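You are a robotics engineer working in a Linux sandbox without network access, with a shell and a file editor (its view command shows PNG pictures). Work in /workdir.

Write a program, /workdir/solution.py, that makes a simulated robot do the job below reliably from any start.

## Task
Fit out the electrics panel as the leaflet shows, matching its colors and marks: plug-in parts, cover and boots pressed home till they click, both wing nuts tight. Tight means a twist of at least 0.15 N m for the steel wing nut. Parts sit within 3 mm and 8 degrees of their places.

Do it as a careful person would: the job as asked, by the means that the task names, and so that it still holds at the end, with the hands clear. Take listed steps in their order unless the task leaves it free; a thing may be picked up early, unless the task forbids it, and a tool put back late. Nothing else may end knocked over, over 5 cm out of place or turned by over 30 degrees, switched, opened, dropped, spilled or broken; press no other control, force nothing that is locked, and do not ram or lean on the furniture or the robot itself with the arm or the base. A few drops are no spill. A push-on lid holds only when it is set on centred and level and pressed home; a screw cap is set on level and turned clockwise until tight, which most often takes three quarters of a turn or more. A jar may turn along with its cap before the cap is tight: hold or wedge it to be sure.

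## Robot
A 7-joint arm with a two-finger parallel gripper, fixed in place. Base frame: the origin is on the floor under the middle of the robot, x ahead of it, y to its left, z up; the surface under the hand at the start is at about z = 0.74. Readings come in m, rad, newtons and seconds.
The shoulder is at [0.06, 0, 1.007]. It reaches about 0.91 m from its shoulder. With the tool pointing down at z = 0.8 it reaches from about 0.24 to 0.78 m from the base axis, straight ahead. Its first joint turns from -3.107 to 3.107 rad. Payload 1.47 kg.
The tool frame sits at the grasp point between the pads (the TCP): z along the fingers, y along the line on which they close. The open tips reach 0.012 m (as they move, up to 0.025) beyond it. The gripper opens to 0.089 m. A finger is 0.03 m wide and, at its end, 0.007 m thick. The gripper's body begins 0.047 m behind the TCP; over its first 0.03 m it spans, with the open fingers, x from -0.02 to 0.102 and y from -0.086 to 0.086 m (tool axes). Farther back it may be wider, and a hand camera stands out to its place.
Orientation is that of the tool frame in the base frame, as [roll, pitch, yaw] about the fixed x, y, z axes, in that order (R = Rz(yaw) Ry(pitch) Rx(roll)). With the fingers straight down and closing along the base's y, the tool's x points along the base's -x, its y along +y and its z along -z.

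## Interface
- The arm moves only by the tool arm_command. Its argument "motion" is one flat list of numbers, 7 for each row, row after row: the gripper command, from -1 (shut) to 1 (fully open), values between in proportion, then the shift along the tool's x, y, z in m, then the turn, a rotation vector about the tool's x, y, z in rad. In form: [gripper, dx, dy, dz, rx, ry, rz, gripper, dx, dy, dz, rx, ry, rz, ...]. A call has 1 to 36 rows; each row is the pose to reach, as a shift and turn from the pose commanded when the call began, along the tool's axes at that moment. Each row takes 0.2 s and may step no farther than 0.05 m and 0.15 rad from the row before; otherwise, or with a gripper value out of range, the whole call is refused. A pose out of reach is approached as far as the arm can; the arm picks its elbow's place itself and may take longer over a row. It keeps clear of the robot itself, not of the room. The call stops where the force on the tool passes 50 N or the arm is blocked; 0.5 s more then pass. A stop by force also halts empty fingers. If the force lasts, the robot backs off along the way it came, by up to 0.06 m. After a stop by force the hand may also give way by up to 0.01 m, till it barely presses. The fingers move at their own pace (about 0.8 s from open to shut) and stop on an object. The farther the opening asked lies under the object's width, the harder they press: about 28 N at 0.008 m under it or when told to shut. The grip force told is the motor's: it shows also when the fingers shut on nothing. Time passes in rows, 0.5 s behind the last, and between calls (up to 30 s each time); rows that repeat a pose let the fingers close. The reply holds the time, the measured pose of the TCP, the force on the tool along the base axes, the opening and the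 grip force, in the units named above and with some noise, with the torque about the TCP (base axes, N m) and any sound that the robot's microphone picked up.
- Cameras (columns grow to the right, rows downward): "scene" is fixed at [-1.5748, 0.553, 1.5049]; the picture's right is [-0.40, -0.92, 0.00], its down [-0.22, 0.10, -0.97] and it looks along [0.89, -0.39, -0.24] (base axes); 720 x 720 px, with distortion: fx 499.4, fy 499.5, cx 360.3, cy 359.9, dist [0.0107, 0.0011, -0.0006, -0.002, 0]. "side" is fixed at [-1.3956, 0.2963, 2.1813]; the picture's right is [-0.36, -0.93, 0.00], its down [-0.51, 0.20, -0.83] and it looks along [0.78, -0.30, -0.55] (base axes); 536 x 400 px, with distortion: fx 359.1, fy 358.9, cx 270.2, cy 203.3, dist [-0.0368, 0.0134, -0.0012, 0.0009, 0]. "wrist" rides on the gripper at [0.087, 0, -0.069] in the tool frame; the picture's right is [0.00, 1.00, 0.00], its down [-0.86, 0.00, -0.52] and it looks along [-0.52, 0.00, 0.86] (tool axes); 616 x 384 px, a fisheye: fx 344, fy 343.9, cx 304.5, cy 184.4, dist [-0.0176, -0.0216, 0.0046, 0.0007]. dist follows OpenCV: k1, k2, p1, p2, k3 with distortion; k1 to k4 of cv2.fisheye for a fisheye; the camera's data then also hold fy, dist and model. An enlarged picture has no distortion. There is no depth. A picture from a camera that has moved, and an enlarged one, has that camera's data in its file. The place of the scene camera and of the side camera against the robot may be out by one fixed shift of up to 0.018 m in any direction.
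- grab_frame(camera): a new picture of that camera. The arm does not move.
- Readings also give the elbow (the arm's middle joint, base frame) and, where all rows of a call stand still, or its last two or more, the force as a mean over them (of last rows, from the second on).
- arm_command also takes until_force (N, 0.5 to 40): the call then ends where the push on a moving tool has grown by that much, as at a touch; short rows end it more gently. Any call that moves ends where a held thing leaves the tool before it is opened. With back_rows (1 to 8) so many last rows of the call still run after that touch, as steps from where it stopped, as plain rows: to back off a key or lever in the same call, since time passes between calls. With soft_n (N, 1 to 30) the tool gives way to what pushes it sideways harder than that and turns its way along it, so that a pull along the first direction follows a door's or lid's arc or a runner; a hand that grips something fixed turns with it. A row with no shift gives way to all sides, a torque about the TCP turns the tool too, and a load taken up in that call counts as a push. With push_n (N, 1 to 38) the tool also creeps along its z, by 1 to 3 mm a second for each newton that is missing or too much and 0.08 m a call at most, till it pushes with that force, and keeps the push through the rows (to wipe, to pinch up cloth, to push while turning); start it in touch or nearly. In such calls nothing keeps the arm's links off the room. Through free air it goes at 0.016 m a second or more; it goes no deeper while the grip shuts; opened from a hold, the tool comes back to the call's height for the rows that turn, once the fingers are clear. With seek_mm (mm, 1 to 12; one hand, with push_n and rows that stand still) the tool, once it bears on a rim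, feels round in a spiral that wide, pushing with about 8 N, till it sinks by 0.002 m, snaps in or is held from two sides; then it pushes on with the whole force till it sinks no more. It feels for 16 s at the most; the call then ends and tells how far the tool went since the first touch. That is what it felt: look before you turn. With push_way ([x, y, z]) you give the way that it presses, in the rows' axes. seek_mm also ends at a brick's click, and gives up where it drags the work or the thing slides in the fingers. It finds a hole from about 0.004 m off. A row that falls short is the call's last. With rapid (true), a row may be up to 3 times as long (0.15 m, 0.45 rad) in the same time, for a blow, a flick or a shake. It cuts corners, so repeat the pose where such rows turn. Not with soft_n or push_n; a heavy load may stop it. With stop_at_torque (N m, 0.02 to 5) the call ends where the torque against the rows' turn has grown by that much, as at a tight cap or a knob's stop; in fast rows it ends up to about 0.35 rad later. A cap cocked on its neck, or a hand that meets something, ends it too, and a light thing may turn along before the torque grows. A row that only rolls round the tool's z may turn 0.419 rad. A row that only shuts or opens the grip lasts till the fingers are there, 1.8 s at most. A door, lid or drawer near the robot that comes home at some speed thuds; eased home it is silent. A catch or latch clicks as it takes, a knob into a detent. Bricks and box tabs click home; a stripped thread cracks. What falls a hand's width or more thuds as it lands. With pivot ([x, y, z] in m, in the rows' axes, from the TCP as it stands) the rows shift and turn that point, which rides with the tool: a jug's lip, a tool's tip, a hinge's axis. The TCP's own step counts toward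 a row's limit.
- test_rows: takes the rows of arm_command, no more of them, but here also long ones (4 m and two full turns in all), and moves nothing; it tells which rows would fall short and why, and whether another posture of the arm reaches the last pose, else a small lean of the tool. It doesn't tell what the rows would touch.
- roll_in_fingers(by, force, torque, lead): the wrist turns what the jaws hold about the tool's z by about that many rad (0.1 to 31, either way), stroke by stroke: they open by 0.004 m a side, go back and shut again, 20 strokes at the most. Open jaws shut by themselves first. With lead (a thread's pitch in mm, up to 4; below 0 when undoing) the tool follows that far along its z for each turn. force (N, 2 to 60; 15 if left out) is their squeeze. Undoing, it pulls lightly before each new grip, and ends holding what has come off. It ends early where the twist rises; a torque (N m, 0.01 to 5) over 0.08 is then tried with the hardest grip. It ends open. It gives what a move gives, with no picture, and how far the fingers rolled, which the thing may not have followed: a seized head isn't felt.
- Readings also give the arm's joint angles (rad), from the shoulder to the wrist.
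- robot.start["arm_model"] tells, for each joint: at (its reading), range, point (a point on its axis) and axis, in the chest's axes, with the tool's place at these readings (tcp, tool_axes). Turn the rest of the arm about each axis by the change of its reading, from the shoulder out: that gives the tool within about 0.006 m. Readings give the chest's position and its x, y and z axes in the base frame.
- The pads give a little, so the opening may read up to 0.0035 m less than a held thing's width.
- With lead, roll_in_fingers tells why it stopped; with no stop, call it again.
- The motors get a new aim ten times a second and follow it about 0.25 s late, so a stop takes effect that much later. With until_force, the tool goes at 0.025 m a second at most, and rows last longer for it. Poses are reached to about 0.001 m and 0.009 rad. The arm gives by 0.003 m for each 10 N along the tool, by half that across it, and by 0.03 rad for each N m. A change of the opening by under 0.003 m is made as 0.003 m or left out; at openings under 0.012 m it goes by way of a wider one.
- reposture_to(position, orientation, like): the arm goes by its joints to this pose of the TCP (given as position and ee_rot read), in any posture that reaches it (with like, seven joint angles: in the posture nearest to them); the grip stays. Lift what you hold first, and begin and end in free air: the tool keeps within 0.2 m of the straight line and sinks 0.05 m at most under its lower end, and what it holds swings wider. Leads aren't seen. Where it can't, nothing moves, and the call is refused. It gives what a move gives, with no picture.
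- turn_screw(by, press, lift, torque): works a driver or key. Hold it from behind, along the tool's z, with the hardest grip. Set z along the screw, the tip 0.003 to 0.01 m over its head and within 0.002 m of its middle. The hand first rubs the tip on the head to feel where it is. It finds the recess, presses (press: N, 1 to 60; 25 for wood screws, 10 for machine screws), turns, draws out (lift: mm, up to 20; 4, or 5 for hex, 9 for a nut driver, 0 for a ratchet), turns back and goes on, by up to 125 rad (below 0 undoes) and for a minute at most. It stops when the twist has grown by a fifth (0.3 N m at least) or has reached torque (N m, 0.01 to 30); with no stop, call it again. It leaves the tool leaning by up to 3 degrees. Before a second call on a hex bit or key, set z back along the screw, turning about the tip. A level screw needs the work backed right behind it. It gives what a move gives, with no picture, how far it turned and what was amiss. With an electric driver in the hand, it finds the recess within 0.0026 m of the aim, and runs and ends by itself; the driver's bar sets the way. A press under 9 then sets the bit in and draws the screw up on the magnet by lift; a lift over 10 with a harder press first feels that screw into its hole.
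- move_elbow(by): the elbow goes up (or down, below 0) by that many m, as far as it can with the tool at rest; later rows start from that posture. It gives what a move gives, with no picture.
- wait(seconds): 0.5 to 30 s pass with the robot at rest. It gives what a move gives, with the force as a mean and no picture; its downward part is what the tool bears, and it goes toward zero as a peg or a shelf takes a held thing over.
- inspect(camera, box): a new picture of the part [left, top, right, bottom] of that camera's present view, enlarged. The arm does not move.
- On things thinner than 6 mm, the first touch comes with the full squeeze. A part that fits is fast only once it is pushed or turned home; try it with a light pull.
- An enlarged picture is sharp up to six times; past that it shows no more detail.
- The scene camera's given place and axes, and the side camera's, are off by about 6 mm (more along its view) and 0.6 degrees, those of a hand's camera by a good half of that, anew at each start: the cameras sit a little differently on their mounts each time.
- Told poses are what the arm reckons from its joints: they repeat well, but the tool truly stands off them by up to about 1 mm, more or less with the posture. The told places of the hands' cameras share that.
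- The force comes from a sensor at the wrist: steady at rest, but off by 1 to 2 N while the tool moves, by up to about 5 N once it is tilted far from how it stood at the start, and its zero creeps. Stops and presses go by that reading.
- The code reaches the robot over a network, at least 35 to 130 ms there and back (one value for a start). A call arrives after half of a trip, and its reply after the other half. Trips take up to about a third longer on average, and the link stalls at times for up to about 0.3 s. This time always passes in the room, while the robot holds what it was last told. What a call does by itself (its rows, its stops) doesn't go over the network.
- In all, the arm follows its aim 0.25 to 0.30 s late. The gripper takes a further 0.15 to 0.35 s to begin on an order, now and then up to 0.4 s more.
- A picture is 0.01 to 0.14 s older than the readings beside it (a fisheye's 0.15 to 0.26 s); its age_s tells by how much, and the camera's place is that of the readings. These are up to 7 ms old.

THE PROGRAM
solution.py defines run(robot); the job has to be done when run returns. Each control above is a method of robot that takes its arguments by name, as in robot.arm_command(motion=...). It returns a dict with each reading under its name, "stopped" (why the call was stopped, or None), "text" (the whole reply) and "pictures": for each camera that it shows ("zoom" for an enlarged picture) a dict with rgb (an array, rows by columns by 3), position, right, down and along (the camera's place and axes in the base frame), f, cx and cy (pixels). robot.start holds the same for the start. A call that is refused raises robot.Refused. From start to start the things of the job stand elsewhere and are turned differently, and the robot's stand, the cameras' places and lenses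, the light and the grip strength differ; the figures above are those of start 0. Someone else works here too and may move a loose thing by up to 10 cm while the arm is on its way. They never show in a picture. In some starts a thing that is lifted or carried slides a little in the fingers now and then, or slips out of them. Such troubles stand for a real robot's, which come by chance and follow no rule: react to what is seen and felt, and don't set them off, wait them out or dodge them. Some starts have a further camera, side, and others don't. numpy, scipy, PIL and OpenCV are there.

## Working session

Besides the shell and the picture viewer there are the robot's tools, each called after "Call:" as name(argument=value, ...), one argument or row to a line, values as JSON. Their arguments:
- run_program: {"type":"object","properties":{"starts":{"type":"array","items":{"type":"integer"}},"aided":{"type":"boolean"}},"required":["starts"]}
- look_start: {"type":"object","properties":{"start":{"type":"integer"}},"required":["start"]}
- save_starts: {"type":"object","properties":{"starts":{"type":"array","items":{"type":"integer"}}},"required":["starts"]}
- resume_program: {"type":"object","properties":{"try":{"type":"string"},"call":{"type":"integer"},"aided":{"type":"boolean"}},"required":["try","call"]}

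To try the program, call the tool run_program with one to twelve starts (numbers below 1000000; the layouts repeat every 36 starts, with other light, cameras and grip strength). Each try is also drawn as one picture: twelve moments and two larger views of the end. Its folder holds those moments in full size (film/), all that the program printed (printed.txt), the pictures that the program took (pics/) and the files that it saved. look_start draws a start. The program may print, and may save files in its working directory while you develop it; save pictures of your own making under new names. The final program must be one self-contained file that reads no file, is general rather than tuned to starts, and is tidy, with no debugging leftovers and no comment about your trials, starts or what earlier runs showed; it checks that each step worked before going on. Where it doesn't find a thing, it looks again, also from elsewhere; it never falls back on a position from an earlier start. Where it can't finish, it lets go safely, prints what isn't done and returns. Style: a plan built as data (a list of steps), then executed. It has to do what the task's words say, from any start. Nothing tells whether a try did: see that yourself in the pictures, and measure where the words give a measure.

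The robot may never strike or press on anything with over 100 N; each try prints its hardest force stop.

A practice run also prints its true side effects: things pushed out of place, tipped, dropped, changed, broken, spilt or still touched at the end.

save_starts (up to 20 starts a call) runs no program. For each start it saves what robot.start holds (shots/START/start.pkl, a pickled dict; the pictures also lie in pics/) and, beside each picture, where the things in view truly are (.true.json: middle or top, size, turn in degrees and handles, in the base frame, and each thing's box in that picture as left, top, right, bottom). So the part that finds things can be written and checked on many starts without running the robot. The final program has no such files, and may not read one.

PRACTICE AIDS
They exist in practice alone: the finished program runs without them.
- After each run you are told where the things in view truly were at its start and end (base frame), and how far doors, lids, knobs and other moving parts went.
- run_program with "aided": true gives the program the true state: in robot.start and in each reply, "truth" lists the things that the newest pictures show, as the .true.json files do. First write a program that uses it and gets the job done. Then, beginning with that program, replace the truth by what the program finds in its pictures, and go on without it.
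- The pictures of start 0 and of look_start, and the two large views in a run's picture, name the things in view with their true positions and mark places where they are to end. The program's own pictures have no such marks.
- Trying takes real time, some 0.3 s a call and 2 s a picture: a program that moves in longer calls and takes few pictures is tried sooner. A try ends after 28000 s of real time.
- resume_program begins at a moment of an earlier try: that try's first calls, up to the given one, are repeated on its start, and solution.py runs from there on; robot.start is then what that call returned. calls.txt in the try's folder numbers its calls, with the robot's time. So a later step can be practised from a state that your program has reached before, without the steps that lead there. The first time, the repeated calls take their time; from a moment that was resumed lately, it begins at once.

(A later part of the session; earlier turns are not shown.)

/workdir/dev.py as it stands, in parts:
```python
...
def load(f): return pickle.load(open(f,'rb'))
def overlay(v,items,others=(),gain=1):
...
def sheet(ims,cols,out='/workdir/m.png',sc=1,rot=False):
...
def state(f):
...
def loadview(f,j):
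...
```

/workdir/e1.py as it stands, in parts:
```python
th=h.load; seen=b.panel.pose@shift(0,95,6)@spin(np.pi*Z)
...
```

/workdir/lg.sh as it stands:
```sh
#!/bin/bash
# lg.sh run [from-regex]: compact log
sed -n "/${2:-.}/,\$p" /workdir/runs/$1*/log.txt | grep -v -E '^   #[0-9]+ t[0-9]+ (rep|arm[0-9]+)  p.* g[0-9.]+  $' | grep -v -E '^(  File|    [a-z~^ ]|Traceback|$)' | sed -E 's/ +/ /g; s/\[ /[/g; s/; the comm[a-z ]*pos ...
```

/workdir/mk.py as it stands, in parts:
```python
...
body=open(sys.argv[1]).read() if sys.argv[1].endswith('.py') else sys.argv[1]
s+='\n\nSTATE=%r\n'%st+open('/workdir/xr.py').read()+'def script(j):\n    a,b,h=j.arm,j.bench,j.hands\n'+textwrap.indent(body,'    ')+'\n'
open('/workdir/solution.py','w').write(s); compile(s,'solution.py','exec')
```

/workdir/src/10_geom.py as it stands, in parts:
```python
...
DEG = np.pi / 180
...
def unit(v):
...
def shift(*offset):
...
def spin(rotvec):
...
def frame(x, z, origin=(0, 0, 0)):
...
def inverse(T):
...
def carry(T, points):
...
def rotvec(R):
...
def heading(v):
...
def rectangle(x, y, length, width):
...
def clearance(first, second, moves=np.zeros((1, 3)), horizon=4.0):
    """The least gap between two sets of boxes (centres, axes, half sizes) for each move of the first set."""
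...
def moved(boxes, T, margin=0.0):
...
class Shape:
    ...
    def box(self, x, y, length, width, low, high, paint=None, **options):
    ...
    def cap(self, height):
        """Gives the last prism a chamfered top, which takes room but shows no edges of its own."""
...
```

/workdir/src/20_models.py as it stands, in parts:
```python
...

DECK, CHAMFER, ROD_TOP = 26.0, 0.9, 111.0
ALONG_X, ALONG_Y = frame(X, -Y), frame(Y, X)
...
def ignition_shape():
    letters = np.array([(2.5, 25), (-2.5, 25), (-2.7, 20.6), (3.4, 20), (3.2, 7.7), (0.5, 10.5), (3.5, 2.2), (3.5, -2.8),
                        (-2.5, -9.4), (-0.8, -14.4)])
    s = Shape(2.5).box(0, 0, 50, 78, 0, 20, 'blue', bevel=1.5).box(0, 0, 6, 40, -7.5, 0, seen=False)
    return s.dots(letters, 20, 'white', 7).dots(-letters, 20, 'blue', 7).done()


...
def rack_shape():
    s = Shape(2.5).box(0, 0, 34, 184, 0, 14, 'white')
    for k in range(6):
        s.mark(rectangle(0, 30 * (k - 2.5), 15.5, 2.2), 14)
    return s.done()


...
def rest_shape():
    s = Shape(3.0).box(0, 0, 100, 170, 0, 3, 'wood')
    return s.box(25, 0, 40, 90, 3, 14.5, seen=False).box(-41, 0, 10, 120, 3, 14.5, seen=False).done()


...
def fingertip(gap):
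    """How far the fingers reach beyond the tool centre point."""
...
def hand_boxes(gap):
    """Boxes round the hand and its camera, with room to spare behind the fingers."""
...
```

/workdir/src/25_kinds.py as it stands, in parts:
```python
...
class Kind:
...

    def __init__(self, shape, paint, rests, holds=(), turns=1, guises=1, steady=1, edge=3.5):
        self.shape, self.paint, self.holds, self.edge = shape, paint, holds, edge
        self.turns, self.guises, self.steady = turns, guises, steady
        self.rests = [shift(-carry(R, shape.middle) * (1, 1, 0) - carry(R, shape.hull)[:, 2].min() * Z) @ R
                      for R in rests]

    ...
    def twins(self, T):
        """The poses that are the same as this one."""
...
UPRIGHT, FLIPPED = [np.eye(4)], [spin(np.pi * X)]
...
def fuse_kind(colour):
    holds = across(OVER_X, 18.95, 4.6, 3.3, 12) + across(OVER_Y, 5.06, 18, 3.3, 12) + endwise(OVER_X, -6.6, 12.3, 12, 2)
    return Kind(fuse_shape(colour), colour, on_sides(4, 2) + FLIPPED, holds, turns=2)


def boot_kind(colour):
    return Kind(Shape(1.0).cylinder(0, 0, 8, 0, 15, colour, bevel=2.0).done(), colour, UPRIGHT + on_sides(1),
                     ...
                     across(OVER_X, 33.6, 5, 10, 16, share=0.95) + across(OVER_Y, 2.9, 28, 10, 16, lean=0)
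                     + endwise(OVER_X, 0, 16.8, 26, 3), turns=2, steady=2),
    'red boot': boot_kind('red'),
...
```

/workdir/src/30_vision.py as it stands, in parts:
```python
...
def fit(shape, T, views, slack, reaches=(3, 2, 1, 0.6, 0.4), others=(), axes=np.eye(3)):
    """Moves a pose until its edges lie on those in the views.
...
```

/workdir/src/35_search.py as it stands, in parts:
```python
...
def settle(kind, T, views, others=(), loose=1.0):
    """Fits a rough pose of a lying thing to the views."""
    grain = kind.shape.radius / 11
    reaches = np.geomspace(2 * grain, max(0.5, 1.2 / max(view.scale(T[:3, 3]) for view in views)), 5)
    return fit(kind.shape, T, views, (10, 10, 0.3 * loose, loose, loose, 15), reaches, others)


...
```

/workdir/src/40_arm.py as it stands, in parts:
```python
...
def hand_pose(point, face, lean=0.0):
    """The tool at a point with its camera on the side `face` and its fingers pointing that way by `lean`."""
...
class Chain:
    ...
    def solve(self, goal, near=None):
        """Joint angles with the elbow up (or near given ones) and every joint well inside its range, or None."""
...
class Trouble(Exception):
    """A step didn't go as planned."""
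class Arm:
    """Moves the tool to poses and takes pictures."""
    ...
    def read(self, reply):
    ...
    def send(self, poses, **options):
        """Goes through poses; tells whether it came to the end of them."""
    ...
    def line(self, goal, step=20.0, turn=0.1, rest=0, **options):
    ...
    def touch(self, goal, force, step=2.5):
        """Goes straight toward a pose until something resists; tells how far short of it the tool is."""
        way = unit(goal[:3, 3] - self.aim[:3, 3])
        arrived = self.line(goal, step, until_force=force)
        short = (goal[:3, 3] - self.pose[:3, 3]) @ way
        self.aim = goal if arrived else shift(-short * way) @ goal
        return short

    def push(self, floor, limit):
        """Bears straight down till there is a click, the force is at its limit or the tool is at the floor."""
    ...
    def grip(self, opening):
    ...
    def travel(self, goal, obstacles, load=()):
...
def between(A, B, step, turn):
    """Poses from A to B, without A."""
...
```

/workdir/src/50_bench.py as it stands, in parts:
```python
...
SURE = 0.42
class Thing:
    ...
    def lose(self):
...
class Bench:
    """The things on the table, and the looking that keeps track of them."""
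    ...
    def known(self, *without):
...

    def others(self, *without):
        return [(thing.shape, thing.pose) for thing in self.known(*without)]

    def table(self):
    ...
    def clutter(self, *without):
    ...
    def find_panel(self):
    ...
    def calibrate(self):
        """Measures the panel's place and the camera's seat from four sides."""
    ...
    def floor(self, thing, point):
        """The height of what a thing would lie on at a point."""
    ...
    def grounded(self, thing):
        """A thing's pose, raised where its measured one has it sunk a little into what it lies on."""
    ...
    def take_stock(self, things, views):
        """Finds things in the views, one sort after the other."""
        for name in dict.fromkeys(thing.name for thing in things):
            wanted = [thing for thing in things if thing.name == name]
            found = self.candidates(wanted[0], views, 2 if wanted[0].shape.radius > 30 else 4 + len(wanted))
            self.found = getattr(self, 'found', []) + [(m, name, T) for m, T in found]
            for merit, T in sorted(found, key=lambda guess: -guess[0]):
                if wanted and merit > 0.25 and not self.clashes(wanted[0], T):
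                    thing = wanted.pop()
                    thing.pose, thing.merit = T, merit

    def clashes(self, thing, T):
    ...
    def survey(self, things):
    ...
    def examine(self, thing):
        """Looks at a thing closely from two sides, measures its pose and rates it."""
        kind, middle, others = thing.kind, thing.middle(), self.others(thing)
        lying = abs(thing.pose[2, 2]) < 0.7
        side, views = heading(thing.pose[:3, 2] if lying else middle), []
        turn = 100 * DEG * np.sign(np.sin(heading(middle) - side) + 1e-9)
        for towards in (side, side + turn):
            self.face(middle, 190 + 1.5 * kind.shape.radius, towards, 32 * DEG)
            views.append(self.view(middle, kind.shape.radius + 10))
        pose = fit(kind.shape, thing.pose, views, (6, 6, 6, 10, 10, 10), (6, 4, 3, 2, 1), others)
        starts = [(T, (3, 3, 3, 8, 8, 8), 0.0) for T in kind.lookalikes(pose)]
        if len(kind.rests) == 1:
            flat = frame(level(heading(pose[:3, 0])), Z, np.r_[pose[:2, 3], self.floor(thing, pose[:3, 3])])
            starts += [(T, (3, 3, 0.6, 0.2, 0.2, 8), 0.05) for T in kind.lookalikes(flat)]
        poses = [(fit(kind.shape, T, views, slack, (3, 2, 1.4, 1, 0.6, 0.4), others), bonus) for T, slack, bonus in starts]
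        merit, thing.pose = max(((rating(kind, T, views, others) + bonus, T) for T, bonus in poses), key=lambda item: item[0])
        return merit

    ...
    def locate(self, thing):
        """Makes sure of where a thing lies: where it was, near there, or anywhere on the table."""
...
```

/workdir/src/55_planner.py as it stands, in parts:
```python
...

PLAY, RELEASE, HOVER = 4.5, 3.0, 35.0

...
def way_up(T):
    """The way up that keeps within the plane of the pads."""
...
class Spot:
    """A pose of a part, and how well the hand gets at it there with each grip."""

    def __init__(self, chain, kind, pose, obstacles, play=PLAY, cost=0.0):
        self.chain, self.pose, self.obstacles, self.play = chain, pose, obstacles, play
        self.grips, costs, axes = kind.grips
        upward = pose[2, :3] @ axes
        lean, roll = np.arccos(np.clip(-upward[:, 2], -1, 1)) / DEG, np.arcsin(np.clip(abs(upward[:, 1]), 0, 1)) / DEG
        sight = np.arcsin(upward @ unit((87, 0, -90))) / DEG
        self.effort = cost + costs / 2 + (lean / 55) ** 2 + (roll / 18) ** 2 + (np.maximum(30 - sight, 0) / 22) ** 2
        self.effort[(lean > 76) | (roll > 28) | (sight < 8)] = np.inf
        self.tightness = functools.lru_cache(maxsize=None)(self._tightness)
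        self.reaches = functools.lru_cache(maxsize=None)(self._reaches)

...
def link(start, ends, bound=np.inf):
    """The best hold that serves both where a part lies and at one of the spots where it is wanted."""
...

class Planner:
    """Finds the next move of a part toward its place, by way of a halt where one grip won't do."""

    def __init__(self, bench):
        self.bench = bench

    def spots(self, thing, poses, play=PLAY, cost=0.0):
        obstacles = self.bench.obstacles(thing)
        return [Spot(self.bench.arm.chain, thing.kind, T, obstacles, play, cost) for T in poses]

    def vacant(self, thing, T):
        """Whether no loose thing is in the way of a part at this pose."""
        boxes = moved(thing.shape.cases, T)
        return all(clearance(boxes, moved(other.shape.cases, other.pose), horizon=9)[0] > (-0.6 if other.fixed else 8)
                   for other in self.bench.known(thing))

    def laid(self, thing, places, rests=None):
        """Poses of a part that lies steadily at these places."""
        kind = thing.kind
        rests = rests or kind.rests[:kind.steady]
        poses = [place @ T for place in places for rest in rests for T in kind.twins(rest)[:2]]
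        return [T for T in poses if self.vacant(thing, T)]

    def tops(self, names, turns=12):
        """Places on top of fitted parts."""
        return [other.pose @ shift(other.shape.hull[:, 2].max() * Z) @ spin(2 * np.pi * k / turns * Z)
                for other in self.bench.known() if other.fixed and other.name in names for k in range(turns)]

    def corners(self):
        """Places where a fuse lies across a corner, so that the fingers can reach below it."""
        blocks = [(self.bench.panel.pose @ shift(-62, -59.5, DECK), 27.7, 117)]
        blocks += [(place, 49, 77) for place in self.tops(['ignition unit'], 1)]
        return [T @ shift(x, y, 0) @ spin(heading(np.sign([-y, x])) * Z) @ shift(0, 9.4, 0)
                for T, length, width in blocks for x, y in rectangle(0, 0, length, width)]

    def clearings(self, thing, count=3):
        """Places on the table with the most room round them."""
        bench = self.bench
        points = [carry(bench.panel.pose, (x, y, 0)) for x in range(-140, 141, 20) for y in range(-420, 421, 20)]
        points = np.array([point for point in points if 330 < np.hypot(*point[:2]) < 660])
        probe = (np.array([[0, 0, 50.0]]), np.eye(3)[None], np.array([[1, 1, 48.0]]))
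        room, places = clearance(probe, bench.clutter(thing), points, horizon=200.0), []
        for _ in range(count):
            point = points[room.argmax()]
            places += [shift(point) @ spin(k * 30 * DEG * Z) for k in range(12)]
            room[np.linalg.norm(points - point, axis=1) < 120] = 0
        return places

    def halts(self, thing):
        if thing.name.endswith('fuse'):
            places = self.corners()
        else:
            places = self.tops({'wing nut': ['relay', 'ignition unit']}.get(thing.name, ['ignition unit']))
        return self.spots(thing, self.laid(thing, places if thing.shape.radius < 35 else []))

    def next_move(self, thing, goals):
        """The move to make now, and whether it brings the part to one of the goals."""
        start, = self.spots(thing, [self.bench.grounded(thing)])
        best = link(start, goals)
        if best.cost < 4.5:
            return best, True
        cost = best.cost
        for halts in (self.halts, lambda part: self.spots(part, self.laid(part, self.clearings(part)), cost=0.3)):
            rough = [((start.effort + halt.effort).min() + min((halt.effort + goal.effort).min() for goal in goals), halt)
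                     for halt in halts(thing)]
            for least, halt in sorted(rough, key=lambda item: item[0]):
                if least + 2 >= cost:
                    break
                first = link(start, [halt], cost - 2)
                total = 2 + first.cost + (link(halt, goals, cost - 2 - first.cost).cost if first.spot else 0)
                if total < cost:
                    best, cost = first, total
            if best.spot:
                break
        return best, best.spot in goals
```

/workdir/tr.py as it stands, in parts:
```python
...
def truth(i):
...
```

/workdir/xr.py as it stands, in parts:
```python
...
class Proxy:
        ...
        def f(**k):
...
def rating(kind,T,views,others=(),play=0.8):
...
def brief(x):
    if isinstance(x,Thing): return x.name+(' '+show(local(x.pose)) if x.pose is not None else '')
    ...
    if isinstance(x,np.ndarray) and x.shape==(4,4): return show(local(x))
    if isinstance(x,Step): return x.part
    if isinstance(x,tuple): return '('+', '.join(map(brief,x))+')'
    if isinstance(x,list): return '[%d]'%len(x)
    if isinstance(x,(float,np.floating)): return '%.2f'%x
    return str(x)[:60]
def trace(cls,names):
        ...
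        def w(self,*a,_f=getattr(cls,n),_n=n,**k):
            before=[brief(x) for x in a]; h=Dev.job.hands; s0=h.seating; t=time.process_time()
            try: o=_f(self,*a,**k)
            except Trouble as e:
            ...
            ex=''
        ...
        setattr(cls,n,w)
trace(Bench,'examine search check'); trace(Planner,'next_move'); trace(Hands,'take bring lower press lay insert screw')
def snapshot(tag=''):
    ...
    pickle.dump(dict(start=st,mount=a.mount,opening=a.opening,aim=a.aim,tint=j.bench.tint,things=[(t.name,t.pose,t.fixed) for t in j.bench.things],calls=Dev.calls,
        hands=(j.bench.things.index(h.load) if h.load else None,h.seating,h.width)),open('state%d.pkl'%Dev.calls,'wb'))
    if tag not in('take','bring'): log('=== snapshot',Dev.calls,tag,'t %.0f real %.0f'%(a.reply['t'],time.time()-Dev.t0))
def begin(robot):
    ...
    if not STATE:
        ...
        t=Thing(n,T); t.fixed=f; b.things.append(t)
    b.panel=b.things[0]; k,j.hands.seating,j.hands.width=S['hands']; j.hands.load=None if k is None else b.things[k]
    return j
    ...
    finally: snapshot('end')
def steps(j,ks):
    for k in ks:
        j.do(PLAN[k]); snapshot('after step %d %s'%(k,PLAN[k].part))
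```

View /workdir/m.png

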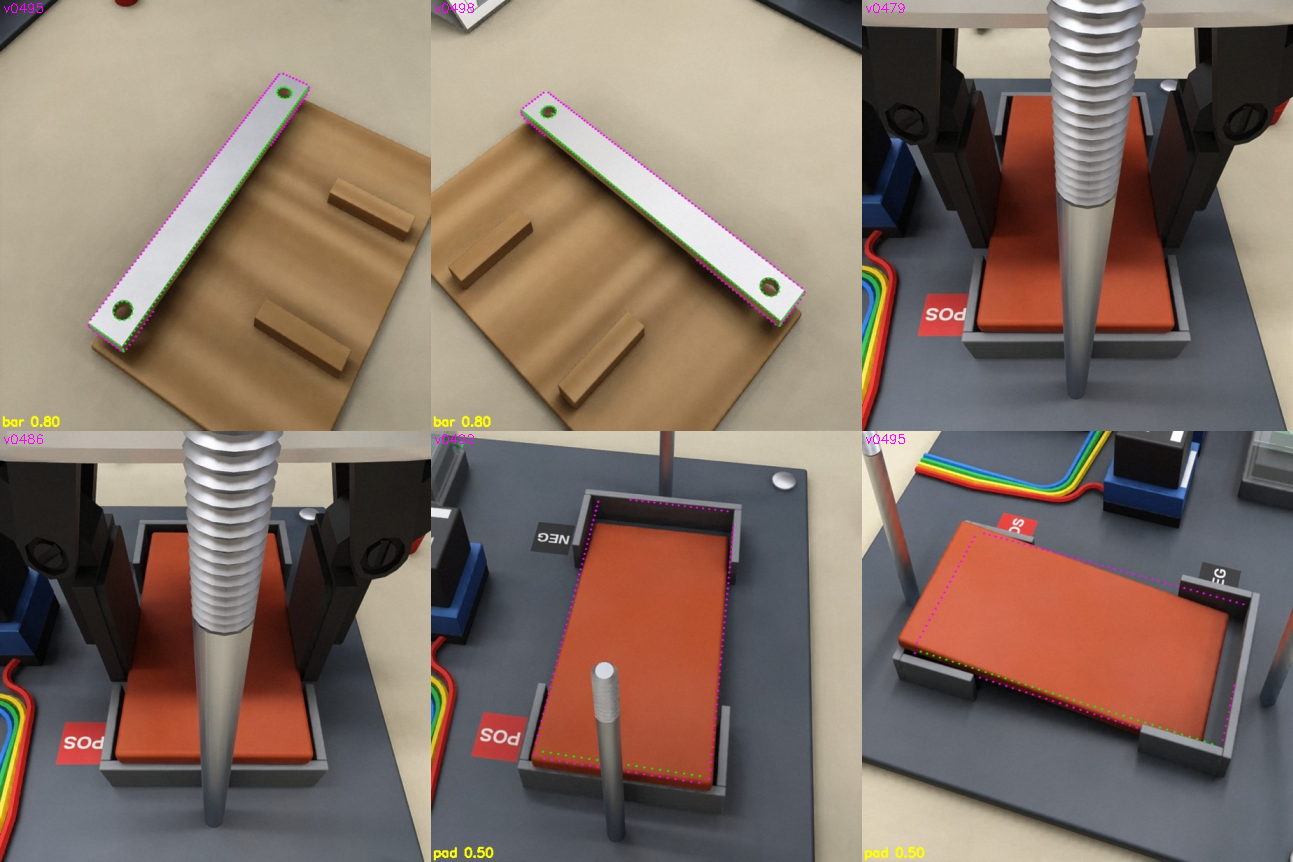

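```bash
cd /workdir
python3 - <<'E'
import collections
from tr import truth
c=collections.defaultdict(collections.Counter)
for i in range(36):
    for t in {(t['name'],tuple(t['centre'])):t for t in truth(i)}.values():
        c[t['name'] if 'fuse' not in t['name'] or 'cover' in t['name'] or 'strip' in t['name'] else 'fuse'][(round(t['tilt']/5)*5,round(t['foot_top_z'][0]*1000-740))]+=1
for k,v in c.items(): print(k,dict(v.most_common(12)))
E
python3 - <<'E'
s=open('/workdir/src/20_models.py').read()
s=s.replace("box(0, 0, 34, 184, 0, 14, 'white')\n","box(0, 0, 34, 184, 0, RACK_TOP - CHAMFER, 'white').cap(CHAMFER)\n").replace("15.5, 2.2), 14)","15.5, 2.2), RACK_TOP - CHAMFER)")
s=s.replace("DECK, CHAMFER, ROD_TOP = 26.0, 0.9, 111.0","DECK, RACK_TOP, ROD_TOP, CHAMFER = 26.0, 15.0, 111.0, 0.9")
s=s.replace("s.box(25, 0, 40, 90, 3, 14.5, seen=False).box(-41, 0, 10, 120, 3, 14.5, seen=False)","s.box(25, 0, 44, 80, 3, 12, seen=False).box(-41, 0, 10, 120, 3, 12, seen=False)")
s=s.replace("box(0, 0, 6, 40, -7.5, 0, seen=False)","box(0, 0, 6, 40, -8, 0, seen=False)")
open('/workdir/src/20_models.py','w').write(s)

s=open('/workdir/src/25_kinds.py').read()
s=s.replace('''    def __init__(self, shape, paint, rests, holds=(), turns=1, guises=1, steady=1, edge=3.5):
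        self.shape, self.paint, self.holds, self.edge = shape, paint, holds, edge
''','''    def __init__(self, shape, paint, rests, holds=(), turns=1, guises=1, steady=1, firm=None, edge=3.5):
        self.shape, self.paint, self.holds, self.firm, self.edge = shape, paint, holds, firm, edge
''')
s=s.replace("holds, turns=2)\n\n\ndef boot","holds, turns=2, firm=5.06)\n\n\ndef boot").replace("26, 3), turns=2, steady=2)","26, 3), turns=2, firm=2.9)")
open('/workdir/src/25_kinds.py','w').write(s)

s=open('/workdir/src/40_arm.py').read()
s=s.replace('''        way = unit(goal[:3, 3] - self.aim[:3, 3])
        arrived = self.line(goal, step, until_force=force)
''','''        way, lag = unit(goal[:3, 3] - self.aim[:3, 3]), self.aim[:3, 3] - self.pose[:3, 3]
        goal = shift(lag - (lag @ way) * way) @ goal
        self.aim, start = self.aim, shift(lag - (lag @ way) * way) @ self.aim
        arrived = self.send(between(start, goal, step, 0.1), until_force=force)
''').replace("        self.aim, start = self.aim, shift(lag - (lag @ way) * way) @ self.aim\n","        start = shift(lag - (lag @ way) * way) @ self.aim\n")
s=s.replace('''        goal = shift(lag - (lag @ way) * way) @ goal
        start = shift(lag - (lag @ way) * way) @ self.aim
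''','''        start, goal = (shift(lag - (lag @ way) * way) @ T for T in (self.aim, goal))
''')
open('/workdir/src/40_arm.py','w').write(s)

s=open('/workdir/src/35_search.py').read()
s=s.replace('''    return fit(kind.shape, T, views, (10, 10, 0.3 * loose, loose, loose, 15), reaches, others)''','''    tilt = loose if len(kind.rests) > 1 else 0.1
    return fit(kind.shape, T, views, (10, 10, 0.3 * loose, tilt, tilt, 15), reaches, others)''')
open('/workdir/src/35_search.py','w').write(s)

s=open('/workdir/src/50_bench.py').read()
s=s.replace("np.r_[pose[:2, 3], self.floor(thing, pose[:3, 3])])","pose[:3, 3])").replace("(3, 3, 0.6, 0.2, 0.2, 8), 0.05)","(3, 3, 3, 0.1, 0.1, 8), 0.05)")
s=s.replace('''    def others(self, *without):''','''    def named(self, name):
        return next(thing for thing in self.things if thing.name == name)

    def others(self, *without):''')
s=s.replace('''            self.found = getattr(self, 'found', []) + [(m, name, T) for m, T in found]
''','').replace('''                    thing = wanted.pop()
                    thing.pose, thing.merit = T, merit
''','''                    wanted.pop().pose = T
''')
open('/workdir/src/50_bench.py','w').write(s)

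s=open('/workdir/src/55_planner.py').read()
s=s.replace("PLAY, RELEASE, HOVER = 4.5, 3.0, 35.0","PLAY, RELEASE, HOVER = 4.5, 3.5, 35.0")
s=s.replace('''    def __init__(self, chain, kind, pose, obstacles, play=PLAY, cost=0.0):
        self.chain, self.pose, self.obstacles, self.play = chain, pose, obstacles, play
''','''    def __init__(self, chain, kind, pose, obstacles, play, anchor):
        self.chain, self.pose, self.obstacles, self.play, self.anchor = chain, pose, obstacles, play, anchor
''').replace("self.effort = cost + costs / 2","self.effort = costs / 2")
s=s[:s.index("class Planner:")]+'''class Planner:
    """Finds the next move of a part toward its place, by way of halts where one grip won't do."""

    def __init__(self, bench):
        self.bench = bench

    def spots(self, thing, poses, play=PLAY, anchor=None):
        obstacles = self.bench.obstacles(thing)
        return [Spot(self.bench.arm.chain, thing.kind, T, obstacles, play, anchor) for T in poses]

    def seats(self, thing, pose, anchor):
        """The spots at which a part is let go in its seat; some parts need their firm grip there."""
        kind = thing.kind
        spots = self.spots(thing, kind.twins(pose)[:8], RELEASE, anchor)
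        for spot in spots if kind.firm else ():
            spot.effort[[grip.width != kind.firm or grip.turn != 0 for grip in spot.grips]] = np.inf
        return spots

    def vacant(self, thing, T, *without):
        """Whether nothing is in the way of a part at this pose."""
        boxes = moved(thing.shape.cases, T)
        return all(clearance(boxes, moved(other.shape.cases, other.pose), horizon=9)[0] > (-0.6 if other.fixed else 8)
                   for other in self.bench.known(thing, *without))

    def laid(self, thing, places, anchor=None, rests=None):
        """Spots at which a part lies steadily at these places."""
        kind = thing.kind
        poses = [place @ T for place in places for rest in rests or kind.rests[:kind.steady] for T in kind.twins(rest)[:2]]
        return self.spots(thing, [T for T in poses if self.vacant(thing, T)], anchor=anchor)

    def tops(self, names, turns=12):
        """Places on top of fitted parts."""
        return [other.pose @ shift(other.shape.hull[:, 2].max() * Z) @ spin(2 * np.pi * k / turns * Z)
                for other in self.bench.known() if other.fixed and other.name in names for k in range(turns)]

    def corners(self):
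        """Places where a fuse lies across a corner, so that the fingers can reach below it."""
        blocks = [(self.bench.panel.pose @ shift(-62, -59.5, DECK), 27.7, 117)]
        blocks += [(place, 49, 77) for place in self.tops(['ignition unit'], 1)]
        return [T @ shift(x, y, 0) @ spin(heading(np.sign([-y, x])) * Z) @ shift(0, 9.4, 0)
                for T, length, width in blocks for x, y in rectangle(0, 0, length, width)]

    def clearings(self, thing, count=3):
        """Places on the table with the most room round them."""
        bench = self.bench
        points = [carry(bench.panel.pose, (x, y, 0)) for x in range(-140, 141, 20) for y in range(-420, 421, 20)]
        points = np.array([point for point in points if 330 < np.hypot(*point[:2]) < 660])
        probe = (np.array([[0, 0, 50.0]]), np.eye(3)[None], np.array([[1, 1, 48.0]]))
        room, places = clearance(probe, bench.clutter(thing), points, horizon=200.0), []
        for _ in range(count):
            point = points[room.argmax()]
            places += [shift(point) @ spin(k * 30 * DEG * Z) for k in range(12)]
            room[np.linalg.norm(points - point, axis=1) < 120] = 0
        return places

    def perches(self, thing):
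        """Raised spots at which a small part can be taken with a leaning hand."""
        if thing.name.endswith('fuse'):
            places = self.corners()
        else:
            places = self.tops(['relay', 'ignition unit'] if thing.name == 'wing nut' else ['ignition unit'])
        return self.laid(thing, places if thing.shape.radius < 35 else [], self.bench.panel)

    def floors(self, thing):
        return self.laid(thing, self.clearings(thing))

    def stands(self, thing):
        """Spots at which a part stands upright, ready for its firm grip."""
        if thing.name == 'wing nut':
            return self.laid(thing, self.tops(['relay', 'ignition unit']), self.bench.panel, UPRIGHT)[::2]
        rack = self.bench.named('rack')
        poses = [T for k in range(6) for T in thing.kind.twins(rack.pose @ shift(0, 30 * (k - 2.5), RACK_TOP))]
        return self.spots(thing, [T for T in poses if self.vacant(thing, T, rack)], anchor=rack)

    def toward(self, thing, start, goals):
        """The move to one of the goals, or to a halt from which the next move gets there."""
        best = link(start, goals)
        cost = best.cost
        for halts in (self.perches, self.floors) if cost > 4.5 else ():
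            rough = [((start.effort + halt.effort).min() + min((halt.effort + goal.effort).min() for goal in goals), halt)
                     for halt in halts(thing)]
            for least, halt in sorted(rough, key=lambda item: item[0]):
                if least + 2 >= cost:
                    break
                first = link(start, [halt], cost - 2)
                total = 2 + first.cost + (link(halt, goals, cost - 2 - first.cost).cost if first.spot else 0)
                if total < cost:
                    best, cost = first, total
            if best.spot:
                break
        return best

    def next_move(self, thing, goals):
        start, = self.spots(thing, [self.bench.grounded(thing)])
        move = link(start, goals) if thing.kind.firm else self.toward(thing, start, goals)
        if thing.kind.firm and not move.spot:
            onward = [(link(stand, goals).cost, stand) for stand in self.stands(thing)]
            for cost, stand in onward:
                stand.effort += cost - min(cost for cost, _ in onward) if cost < np.inf else cost
            move = self.toward(thing, start, [stand for _, stand in onward]) if onward else move
        if not move.spot:
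            move = link(start, self.floors(thing))
        if not move.spot:
            raise Trouble(f'there is no way to grip the {thing.name}')
        return move
'''
open('/workdir/src/55_planner.py','w').write(s)
E
cat > src/60_hands.py <<'E'


# ---------------------------------------------------------------- handling

MOST_PUSH = 45.0
PROBES = [(0, 0), (1.3, 0), (-1.3, 0), (0, 1.3), (0, -1.3), (2.4, 0.8), (-2.4, -0.8), (2.4, -0.8), (-2.4, 0.8)]


def raised(T, height):
    return shift(height * Z) @ T


class Hands:
    """Takes parts, puts them down, presses them home and screws them tight."""

    def __init__(self, bench, planner):
        self.bench, self.planner, self.arm = bench, planner, bench.arm
        self.load = self.seating = self.width = self.posture = None

    def take(self, thing, move):
        """Grips a part and lifts it."""
        arm, bench = self.arm, self.bench
        goal = thing.pose @ move.hold
        up = way_up(goal)
        arm.grip(move.width + 2 * PLAY)
        arm.travel(shift(HOVER * up) @ goal, bench.obstacles())
        view, others = bench.view(thing.middle(), thing.shape.radius + 6), bench.others(thing)
        pose = fit(thing.shape, thing.pose, [view], (2, 2, 0.05, 0.2, 0.2, 2), (3, 2, 1, 0.6, 0.4), others)
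        if rating(thing.kind, pose, [view], others) < 0.28:
            thing.lose()
            raise Trouble(f'the {thing.name} is not where it was')
        thing.pose = pose
        goal = bench.grounded(thing) @ move.hold
        arm.line(shift((HOVER - 8) * up) @ goal)
        if arm.touch(goal, 6, step=5) > 2.5:
            raise Trouble(f'something is in the way of the fingers at the {thing.name}')
        arm.grip(move.width - 10)
        self.load, self.width, self.posture = thing, move.width, arm.aim
        self.seating = self.centred(inverse(arm.pose) @ pose, move.hold)
        thing.lose()
        arm.line(shift(HOVER * up) @ arm.aim, step=12)
        self.feel()

    @staticmethod
    def centred(seating, hold):
        """A part's pose in the hand once the jaws have squared it up."""
        off = seating @ hold
        return shift(off[:3, 3] * (1, 0, 1)) @ spin(rotvec(off)[1] * Y) @ inverse(hold)

    def holding(self):
        return max(self.width - 4, 1.2) < self.arm.gap < self.width + 2

    def feel(self):
        if not self.holding():
            raise Trouble(f'the {self.load.name} is not in the fingers')

    def sight(self, view, others):
        """Measures the held part anew: it sits as it was gripped, unless the view clearly shows that it has slid."""
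        arm, thing = self.arm, self.load
        pose, jaws = arm.pose @ self.seating, arm.pose[:3, 1]
        middle = carry(pose, thing.shape.middle)
        across = unit(np.cross(jaws, middle - view.eye))
        axes = frame(across, np.cross(across, jaws))[:3, :3]
        poses = [fit(thing.shape, pose, [view], (0.5, 0.3, 0.03, 0.4, 0.15, 0.4), (1.5, 1, 0.6, 0.4, 0.3), others, axes)]
        for slide, turn in itertools.product((-6, -3, 0, 3, 6), (-12, 0, 12)):
            start = shift(middle + slide * across) @ spin(turn * DEG * jaws) @ shift(-middle) @ pose
            poses.append(fit(thing.shape, start, [view], (3, 0.3, 2, 0.4, 8, 0.4), (2.5, 1.6, 1, 0.6, 0.4, 0.3), others, axes))
        merits = np.array([rating(thing.kind, T, [view], others, 0.3) for T in poses])
        merits[0] *= 1.2
        if merits.max() < 0.15:
            raise Trouble(f'the {thing.name} cannot be made out in the fingers')
        self.seating = inverse(arm.pose) @ poses[merits.argmax()]

    def carry_to(self, target):
        self.arm.travel(target @ inverse(self.seating), self.bench.obstacles(), [moved(self.load.shape.cases, self.seating)])
        self.feel()

    def bring(self, target, height, anchor):
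        """Carries the part to above a pose, measures it and what it is to go on, and gives the pose as seen from there."""
        arm, bench, thing = self.arm, self.bench, self.load
        self.carry_to(raised(target, height))
        site = carry(target, thing.shape.middle)
        views = [bench.view([site + height * Z, site], thing.shape.radius + 4)]
        self.sight(views[0], bench.others())
        if anchor is None:
            return target
        views.append(bench.view(site, 70))
        others = bench.others(anchor) + [(thing.shape, arm.pose @ self.seating)]
        seen = fit(anchor.shape, anchor.pose, views, (1, 1, 0.08, 0.05, 0.05, 0.15), (2, 1.4, 1, 0.6, 0.4, 0.3), others)
        if rating(anchor.kind, seen, views, others) < 0.25 and not anchor.fixed:
            anchor.lose()
            raise Trouble(f'the {anchor.name} is not where it was')
        return seen @ inverse(anchor.pose) @ target

    def lower(self, target, start, end, force):
        """Lowers the part from one height above a pose toward another; tells at which height it met resistance."""
        self.arm.line(raised(target, start) @ inverse(self.seating))
        height = end + self.arm.touch(raised(target, end) @ inverse(self.seating), force, 1.0 + force / 6)
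        self.feel()
        return height

    def enter(self, seat, anchor, depth, inside, end, force):
        """Leads the part into a seat that begins `depth` above home, feeling round till it is below `inside`."""
        seen = self.bring(seat, depth + 9, anchor)
        camera = spin(heading(self.arm.camera()[:3, 3] - seen[:3, 3]) * Z)
        for x, y in PROBES:
            height = self.lower(shift(carry(camera, (x, y, 0))) @ seen, depth + 3, end, force)
            if height < inside:
                return seen
            self.arm.line(raised(self.arm.aim, depth + 7 - height))
        raise Trouble(f'the {self.load.name} does not go in')

    def release(self, play):
        arm, thing = self.arm, self.load
        thing.pose, self.load = arm.pose @ self.seating, None
        arm.grip(self.width + 2 * play)
        arm.line(shift(HOVER * way_up(arm.aim)) @ arm.aim, step=12)

    def lay(self, spot):
        """Puts the part down at a halt."""
        thing = self.load
        if spot.anchor is not None and spot.anchor.name == 'rack':
            self.enter(spot.pose, spot.anchor, 6.6, 3.5, -1.5, 3)
        elif self.lower(self.bring(spot.pose, 14, spot.anchor), 4, -2, 3) > 3:
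            raise Trouble(f'something is in the way of the {thing.name}')
        self.release(PLAY)
        thing.pose = spot.pose

    def press(self, thing, seat):
        """Presses on the top of a part with shut fingers; tells whether it clicked or lies at home."""
        arm, bench = self.arm, self.bench
        top, obstacles = carry(seat, thing.shape.hull[:, 2].max() * Z), bench.obstacles(thing)
        goals = [hand_pose(top + fingertip(2) * Z, heading(seat[:3, 0]) + k * np.pi / 2, lean * DEG)
                 for lean in (0, 10, -10) for k in range(4)]
        goal = next((T for T in goals if clearance(moved(hand_boxes(2), T), obstacles)[0] > 2
                     and arm.chain.solve(raised(T, HOVER)) is not None), None)
        if goal is None:
            raise Trouble(f'there is no way to press the {thing.name}')
        arm.grip(0)
        arm.travel(raised(goal, 24), bench.obstacles())
        arm.line(raised(goal, 16))
        if not -2 < arm.touch(raised(goal, -3), 4) - 3 < 10:
            raise Trouble(f'the {thing.name} does not stand in its seat')
        clicked = arm.push(goal[2, 3] - 2.5, MOST_PUSH)
        arm.line(raised(goal, HOVER))
        return clicked

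    def recover(self):
        """Gets the hand empty and clear of things."""
        arm, thing = self.arm, self.load
        arm.aim = arm.pose
        if thing is not None:
            thing.whereabouts = arm.pose[:3, 3]
        if arm.pose[2, 3] < self.bench.table() + 170:
            arm.line(shift(HOVER * way_up(arm.aim)) @ arm.aim, step=12)
        if thing is not None and arm.gap > 1.2:
            self.set_aside()
        self.load = None

    def set_aside(self):
        """Puts down whatever is in the fingers, where there is room."""
        arm, thing = self.arm, self.load
        for place in self.planner.clearings(thing):
            pose = spin(heading(place[:3, 0]) * Z) @ self.posture @ self.seating
            hull = carry(pose, thing.shape.hull)
            target = shift(place[:3, 3] - np.r_[hull[:, :2].mean(0), hull[:, 2].min()]) @ pose
            hand = raised(target, 25) @ inverse(self.seating)
            if arm.chain.solve(hand) is not None and clearance(moved(hand_boxes(89), hand), self.bench.obstacles())[0] > 3:
                try:
                    arm.travel(hand, self.bench.obstacles(), [moved(thing.shape.cases, self.seating, 5.0)])
                except Trouble:
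                    continue
                break
        if arm.gap > 1.2:
            arm.touch(raised(arm.aim, self.bench.table() - arm.aim[2, 3]), 4, step=3)
        self.width = arm.gap
        self.release(PLAY)
        thing.lose()
E
cat > src/70_plan.py <<'E'


# ---------------------------------------------------------------- the job

# A part's seat is given in the frame of what it goes on. It meets that `depth` above home, has surely
# entered below `inside`, and is let go no higher than `proud`.
Step = collections.namedtuple('Step', 'part on seat depth inside proud finish')
FUSES = ('green', 'red', 'yellow', 'beige', 'blue', 'white')
PLAN = [
    Step('ignition unit', 'panel', (58, -59, DECK), 8, 7.5, 3, 'press'),
    *[Step('relay', 'panel', (-6, 11 - 45 * k, DECK), 11, 9, 4, 'press') for k in range(3)],
    Step('flasher', 'panel', (-6, -124, DECK), 11, 9, 4, 'press'),
    *[Step(f'{colour} fuse', 'panel', (-62, -12 - 19 * k, DECK), 6.6, 8, 0, 'push') for k, colour in enumerate(FUSES)],
    Step('cover', 'panel', (-62, -59.5, 17), 21, 7, 1, 'press'),
    Step('pad', 'panel', (0, 95, 6), 15.5, 10, 7, 'set'),
    Step('battery', 'panel', (0, 95, 12), 9.5, 4, -1, 'set'),
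    Step('bar', 'panel', (0, 95, 97), 14, 4, 0, 'set'),
    *[Step('wing nut', 'panel', (x, 95, 103), 8, 9, 0, 'screw') for x in (70, -70)],
    Step('red boot', 'battery', (38, -18.8, 85), 8, 9, 0, 'push'),
    Step('black boot', 'battery', (-38, -18.8, 85), 8, 9, 0, 'push'),
]
SEARCH_ORDER = ['pad', 'rack', 'battery', 'bar', 'ignition unit', 'rest', 'cover', 'flasher', 'cradle', *['relay'] * 3,
                'red boot', 'black boot', *[f'{colour} fuse' for colour in FUSES], *['wing nut'] * 2]
TRIES, HOPS = 8, 6


class Job:
    def __init__(self, robot):
        self.arm = Arm(robot)
        self.bench = Bench(self.arm)
        self.planner = Planner(self.bench)
        self.hands = Hands(self.bench, self.planner)

    def prepare(self):
        bench, things = self.bench, [Thing(name) for name in SEARCH_ORDER]
        bench.find_panel()
        bench.calibrate()
        bench.survey(things)

    def seat(self, step):
        return self.bench.named(step.on).pose @ shift(step.seat)

    def height(self, thing, step):
        """How high a part stands in its seat, or infinity if it is not in it."""
        offsets = [inverse(T) @ thing.pose for T in thing.kind.twins(self.seat(step))]
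        return min((T[2, 3] for T in offsets if np.hypot(*T[:2, 3]) < 2.6 and np.linalg.norm(rotvec(T)) < 9 * DEG),
                   default=np.inf)

    def fetch(self, thing, step):
        """Gets a part into the hand, with a grip that serves to fit it; gives the seat that goes with this grip."""
        bench, planner, hands = self.bench, self.planner, self.hands
        for _ in range(HOPS):
            goals = planner.seats(thing, raised(self.seat(step), step.proud), bench.named(step.on))
            move = planner.next_move(thing, goals)
            hands.take(thing, move)
            if move.spot in goals:
                return raised(move.spot.pose, -step.proud)
            hands.lay(move.spot)
            bench.locate(thing)
        raise Trouble(f'the {thing.name} does not come into the right grip')

    def attempt(self, thing, step):
        bench, hands = self.bench, self.hands
        if thing.name.endswith('fuse'):
            bench.locate(bench.named('rack'))
        bench.locate(thing)
        seat = self.fetch(thing, step)
        seen = hands.enter(seat, bench.named(step.on), step.depth, step.inside, step.proud, 8)
        done = step.finish == 'push' and self.arm.push((seen @ inverse(hands.seating))[2, 3] - 4, MOST_PUSH)
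        hands.release(RELEASE)
        if step.finish == 'set':
            thing.pose = seat
            done = bench.examine(thing) > SURE and abs(self.height(thing, step)) < 2.5
        elif not done:
            done, thing.pose = hands.press(thing, seat), seat
        else:
            thing.pose = seat
        if not done:
            raise Trouble(f'the {thing.name} is not home')
        thing.fixed = True

    def do(self, step):
        thing = next(thing for thing in self.bench.things if thing.name == step.part and not thing.fixed)
        for _ in range(TRIES):
            try:
                return self.attempt(thing, step)
            except Trouble as trouble:
                print(trouble)
                self.hands.recover()
        raise Trouble(f'the {thing.name} could not be fitted')
E
python3 - <<'E'
s=open('/workdir/xr.py').read()
s=s.replace("trace(Bench,'examine search check'); trace(Planner,'next_move'); trace(Hands,'take bring lower press lay insert screw')","trace(Bench,'examine search'); trace(Planner,'next_move'); trace(Hands,'take bring lower press recover screw')")
s=s.replace("    if isinstance(x,Step): return x.part\n","    if isinstance(x,Step): return x.part\n    if isinstance(x,Spot): return 'spot'\n")
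s=s.replace("before=[brief(x) for x in a];","before=[brief(x) if _n in('examine',) else x.name if isinstance(x,Thing) else '' for x in a[:1]];")
s=s.replace("h.seating,h.width)),open","h.seating,h.width),posture=h.posture),open").replace("j.hands.load=None if k is None else b.things[k]","j.hands.load=None if k is None else b.things[k]; j.hands.posture=S.get('posture')")
s=s.replace("def steps(j,ks):","TRIES=2\ndef steps(j,ks):")
open('/workdir/xr.py','w').write(s)
E
python3 mk.py "b.named('rest').pose=frame(level(heading(b.named('rest').pose[:3,0])),Z,b.named('rest').pose[:3,3]); steps(j,[12,13,14])" runs/026_start1/state442.pkl
```

```text
battery pad {(0, 15): 36}
small battery {(0, 0): 36}
hold-down bar {(0, 15): 36}
steel wing nut {(90, 0): 68, (90, -4): 4}
red terminal boot {(0, 0): 36}
black terminal boot {(0, 0): 36}
fuse {(90, 0): 144, (90, 6): 33, (180, 0): 1, (105, 0): 1, (85, -1): 1}
relay {(90, 0): 107}
flasher {(90, 0): 15}
ignition unit {(0, 0): 8, (20, -7): 1}
fuse cover {(0, 0): 5}
pad rest {(0, 0): 4}
```

Call:
resume_program(
  try="026_start1",
  call=442,
)

```text
start 1: the program ran to its end; ended at 740 s after 87 calls; force stops 0; side effects: none; picture: runs/030_start1/film.png
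truly, at the start (base frame, m): battery pad middle [0.507, 0.358, 0.758], turned -92.0 degrees; small battery middle [0.563, 0.208, 0.786], turned -113.0 degrees; hold-down bar middle [0.504, 0.292, 0.758], turned -92.0 degrees; steel wing nut middle [0.309, 0.287, 0.746], turned 128.0 degrees; red terminal boot middle [0.396, 0.163, 0.747], turned 134.0 degrees; steel wing nut middle [0.299, 0.011, 0.746], turned 117.0 degrees; black terminal boot middle [0.33, 0.398, 0.747], turned -21.0 degrees; beige fuse middle [0.634, -0.175, 0.743], turned 16.0 degrees; red fuse middle [0.481, -0.365, 0.743], turned 152.0 degrees; blue fuse middle [0.423, -0.449, 0.743], turned -61.0 degrees; yellow fuse middle [0.29, -0.052, 0.743], turned 4.0 degrees; white fuse middle [0.374, -0.133, 0.749], turned -142.0 degrees; green fuse middle [0.504, -0.165, 0.749], turned -115.0 degrees; relay middle [0.398, -0.276, 0.754], turned 54.0 degrees; relay middle [0.573, -0.24, 0.754], turned -140.0 degrees; relay middle [0.371, -0.514, 0.754], turned 125.0 degrees
truly, at the end (base frame, m): battery pad middle [0.462, 0.061, 0.757], turned -90.0 degrees; small battery middle [0.563, 0.208, 0.786], turned -113.0 degrees; hold-down bar middle [0.504, 0.293, 0.758], turned -92.0 degrees; steel wing nut middle [0.309, 0.287, 0.746], turned 128.0 degrees; red terminal boot middle [0.396, 0.163, 0.747], turned 134.0 degrees; steel wing nut middle [0.299, 0.011, 0.746], turned 117.0 degrees; black terminal boot middle [0.33, 0.398, 0.747], turned -21.0 degrees; beige fuse middle [0.634, -0.175, 0.743], turned 16.0 degrees; red fuse middle [0.481, -0.365, 0.743], turned 152.0 degrees; yellow fuse middle [0.29, -0.052, 0.743], turned 4.0 degrees; white fuse middle [0.374, -0.133, 0.749], turned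 -142.0 degrees; green fuse middle [0.409, -0.045, 0.769], turned -90.0 degrees; relay middle [0.464, -0.022, 0.773], turned -90.0 degrees; relay middle [0.464, -0.067, 0.773], turned -90.0 degrees; relay middle [0.464, -0.112, 0.773], turned -90.0 degrees; flasher middle [0.464, -0.157, 0.776], turned -88.0 degrees
the pad is not home
the pad is not home
after step %d %s'%(k,PLAN[k].part))
    ~~~~^^^^^^^^^
  File "solution.py", line 1663, in do
    raise Trouble(f'the {thing.name} could not be fitted')
<run_path>.Trouble: the pad could not be fitted
```

```bash
cd /workdir && ./lg.sh 030 . 200 | tail -60;  ls runs/030*/*.jpg | sed 's/.*\///' | tr '\n' ' '
```

```text
examine(pad p=[36.24 391.42 14.47] r=[0.67 -0.08 -2.53]) -> 0.89 now pad p=[36.33 390.93 14.43] r=[0.05 0.02 -2.53] cpu0.3
next_move(pad) -> move 0.9 w57 -> L0 p=[0. 95. 13.] r=[0. 0. 0.] cpu0.1
 #454 t643 arm6 {'until_force': 6} p[46.7 390.8 36.3] F[-0.1 0.2 0. ] M[-0.02 -0.02 0.01] g66.4 
take(pad) -> None pick L0 cpu0.1
bring() -> p=[-0.24 95.1 6.2 ] r=[0.1 -0.01 -0.09] in-hand change p=[5.71 -0.37 3.28] r=[0.07 -0.25 0.05] cpu0.7
 #464 t658 arm5 {'until_force': 8} p[5.2 94.4 42.7] F[-0.4 -0.2 1.7] M[-0.06 0.09 0.02] g55.2 row 5: FORCE 
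lower() -> 11.00 cpu0.0
 #467 t662 arm5 {'until_force': 8} p[5.5 94.6 42.6] F[-0.4 0.1 1.8] M[-0.07 0.15 0. ] g55.2 row 5: FORCE 
lower() -> 10.90 cpu0.0
 #470 t666 arm5 {'until_force': 8} p[4.6 94. 42.2] F[-0.4 0.3 0.8] M[-0.07 0.05 -0.01] g55.2 row 5: FORCE 
lower() -> 10.50 cpu0.0
 #473 t670 arm5 {'until_force': 8} p[5.7 96. 42.8] F[-0.2 0.3 0.9] M[-0.07 0.07 0.01] g55.2 row 5: FORCE 
lower() -> 11.10 cpu0.0
 #476 t673 arm5 {'until_force': 8} p[4.9 93.2 42. ] F[-0.9 -0.1 2.2] M[-0.06 0.13 -0.01] g55.2 row 5: FORCE 
lower() -> 10.30 cpu0.0
 #479 t677 arm5 {'until_force': 8} p[7.1 94.7 41.7] F[0.4 0.2 1.7] M[-0.07 0.09 0.02] g55.2 row 5: FORCE 
lower() -> 10.00 cpu0.0
examine(pad p=[-0. 95. 6.] r=[0. 0. 0.]) -> 0.69 now pad p=[-4.21 94.48 11.12] r=[-5.11 8.64 -0. ] cpu0.3
recover() -> None cpu0.0
examine(pad p=[-4.21 94.48 11.12] r=[-5.11 8.64 -0. ]) -> 0.82 now pad p=[-5.44 94.81 13.46] r=[0.52 8.62 0.01] cpu0.2
next_move(pad) -> move 0.9 w57 -> L0 p=[0. 95. 13.] r=[0. 0. 0.] cpu0.0
 #499 t703 arm6 {'until_force': 6} p[8.1 94.4 32.9] F[-0.1 0.1 0.2] M[-0.03 -0.01 0.01] g67.2 
take(pad) -> None pick L9d cpu0.1
bring() -> p=[-0.17 95.15 6.19] r=[0.1 -0.01 -0.08] in-hand change p=[6.09 -0.19 3.45] r=[0.09 0.08 -0.07] cpu0.7
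 #509 t715 arm5 {'until_force': 8} p[4.7 95.5 42.5] F[-0.2 0.3 1.4] M[-0.09 0.12 0. ] g55.2 row 5: FORCE 
lower() -> 11.24 cpu0.0
 #512 t719 arm5 {'until_force': 8} p[5.5 94.9 41.5] F[-0.1 0.2 0.9] M[-0.07 0.07 0.01] g55.2 row 5: FORCE 
lower() -> 10.24 cpu0.0
 #515 t723 arm5 {'until_force': 8} p[3.5 95.8 41.3] F[-1.6 -0.5 6.8] M[-0.21 0.53 0.06] g55.2 
lower() -> 10.04 cpu0.0
 #518 t726 arm5 {'until_force': 8} p[4.3 95.9 41.3] F[0.3 0.3 1.7] M[-0.07 0.11 0.01] g55.2 row 5: FORCE 
lower() -> 10.04 cpu0.0
 #521 t730 arm5 {'until_force': 8} p[4.3 93. 40.9] F[-0.6 0.3 4.9] M[-0.18 0.32 0.01] g55.2 
lower() -> 9.64 cpu0.0
examine(pad p=[-0. 95. 6.] r=[0. 0. 0.]) -> 0.58 now pad p=[0.91 93.24 10.4 ] r=[-5.1 9.01 -0.14] cpu0.3
recover() -> None cpu0.0
<run_path>.Trouble: the pad could not be fitted
=== snapshot 529 end t 740 real 129
v0445.jpg v0448.jpg v0452.jpg v0461.jpg v0462.jpg v0484.jpg v0487.jpg v0490.jpg v0493.jpg v0497.jpg v0506.jpg v0507.jpg v0526.jpg v0529.jpg 
```

```bash
cd /workdir && cat > t24.py <<'E'
from dev import *
j=state('runs/030_start1/state456.pkl'); b=j.bench; h=j.hands; th=h.load
v=loadview('runs/030_start1/v0461.pkl',j); T0=v.tool@h.seating; T1=[f[2] for f in v.fits if f[1]=='pad'][0]; o=b.others()
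print(rating(th.kind,T0,[v],o,.3),rating(th.kind,T1,[v],o,.3))
sheet([overlay(v,[(th.shape,T)],o) for T in (T0,T1)],2,rot=True)
E
python3 t24.py
```

```text
0.49451049076741777 0.7076798026430559
```

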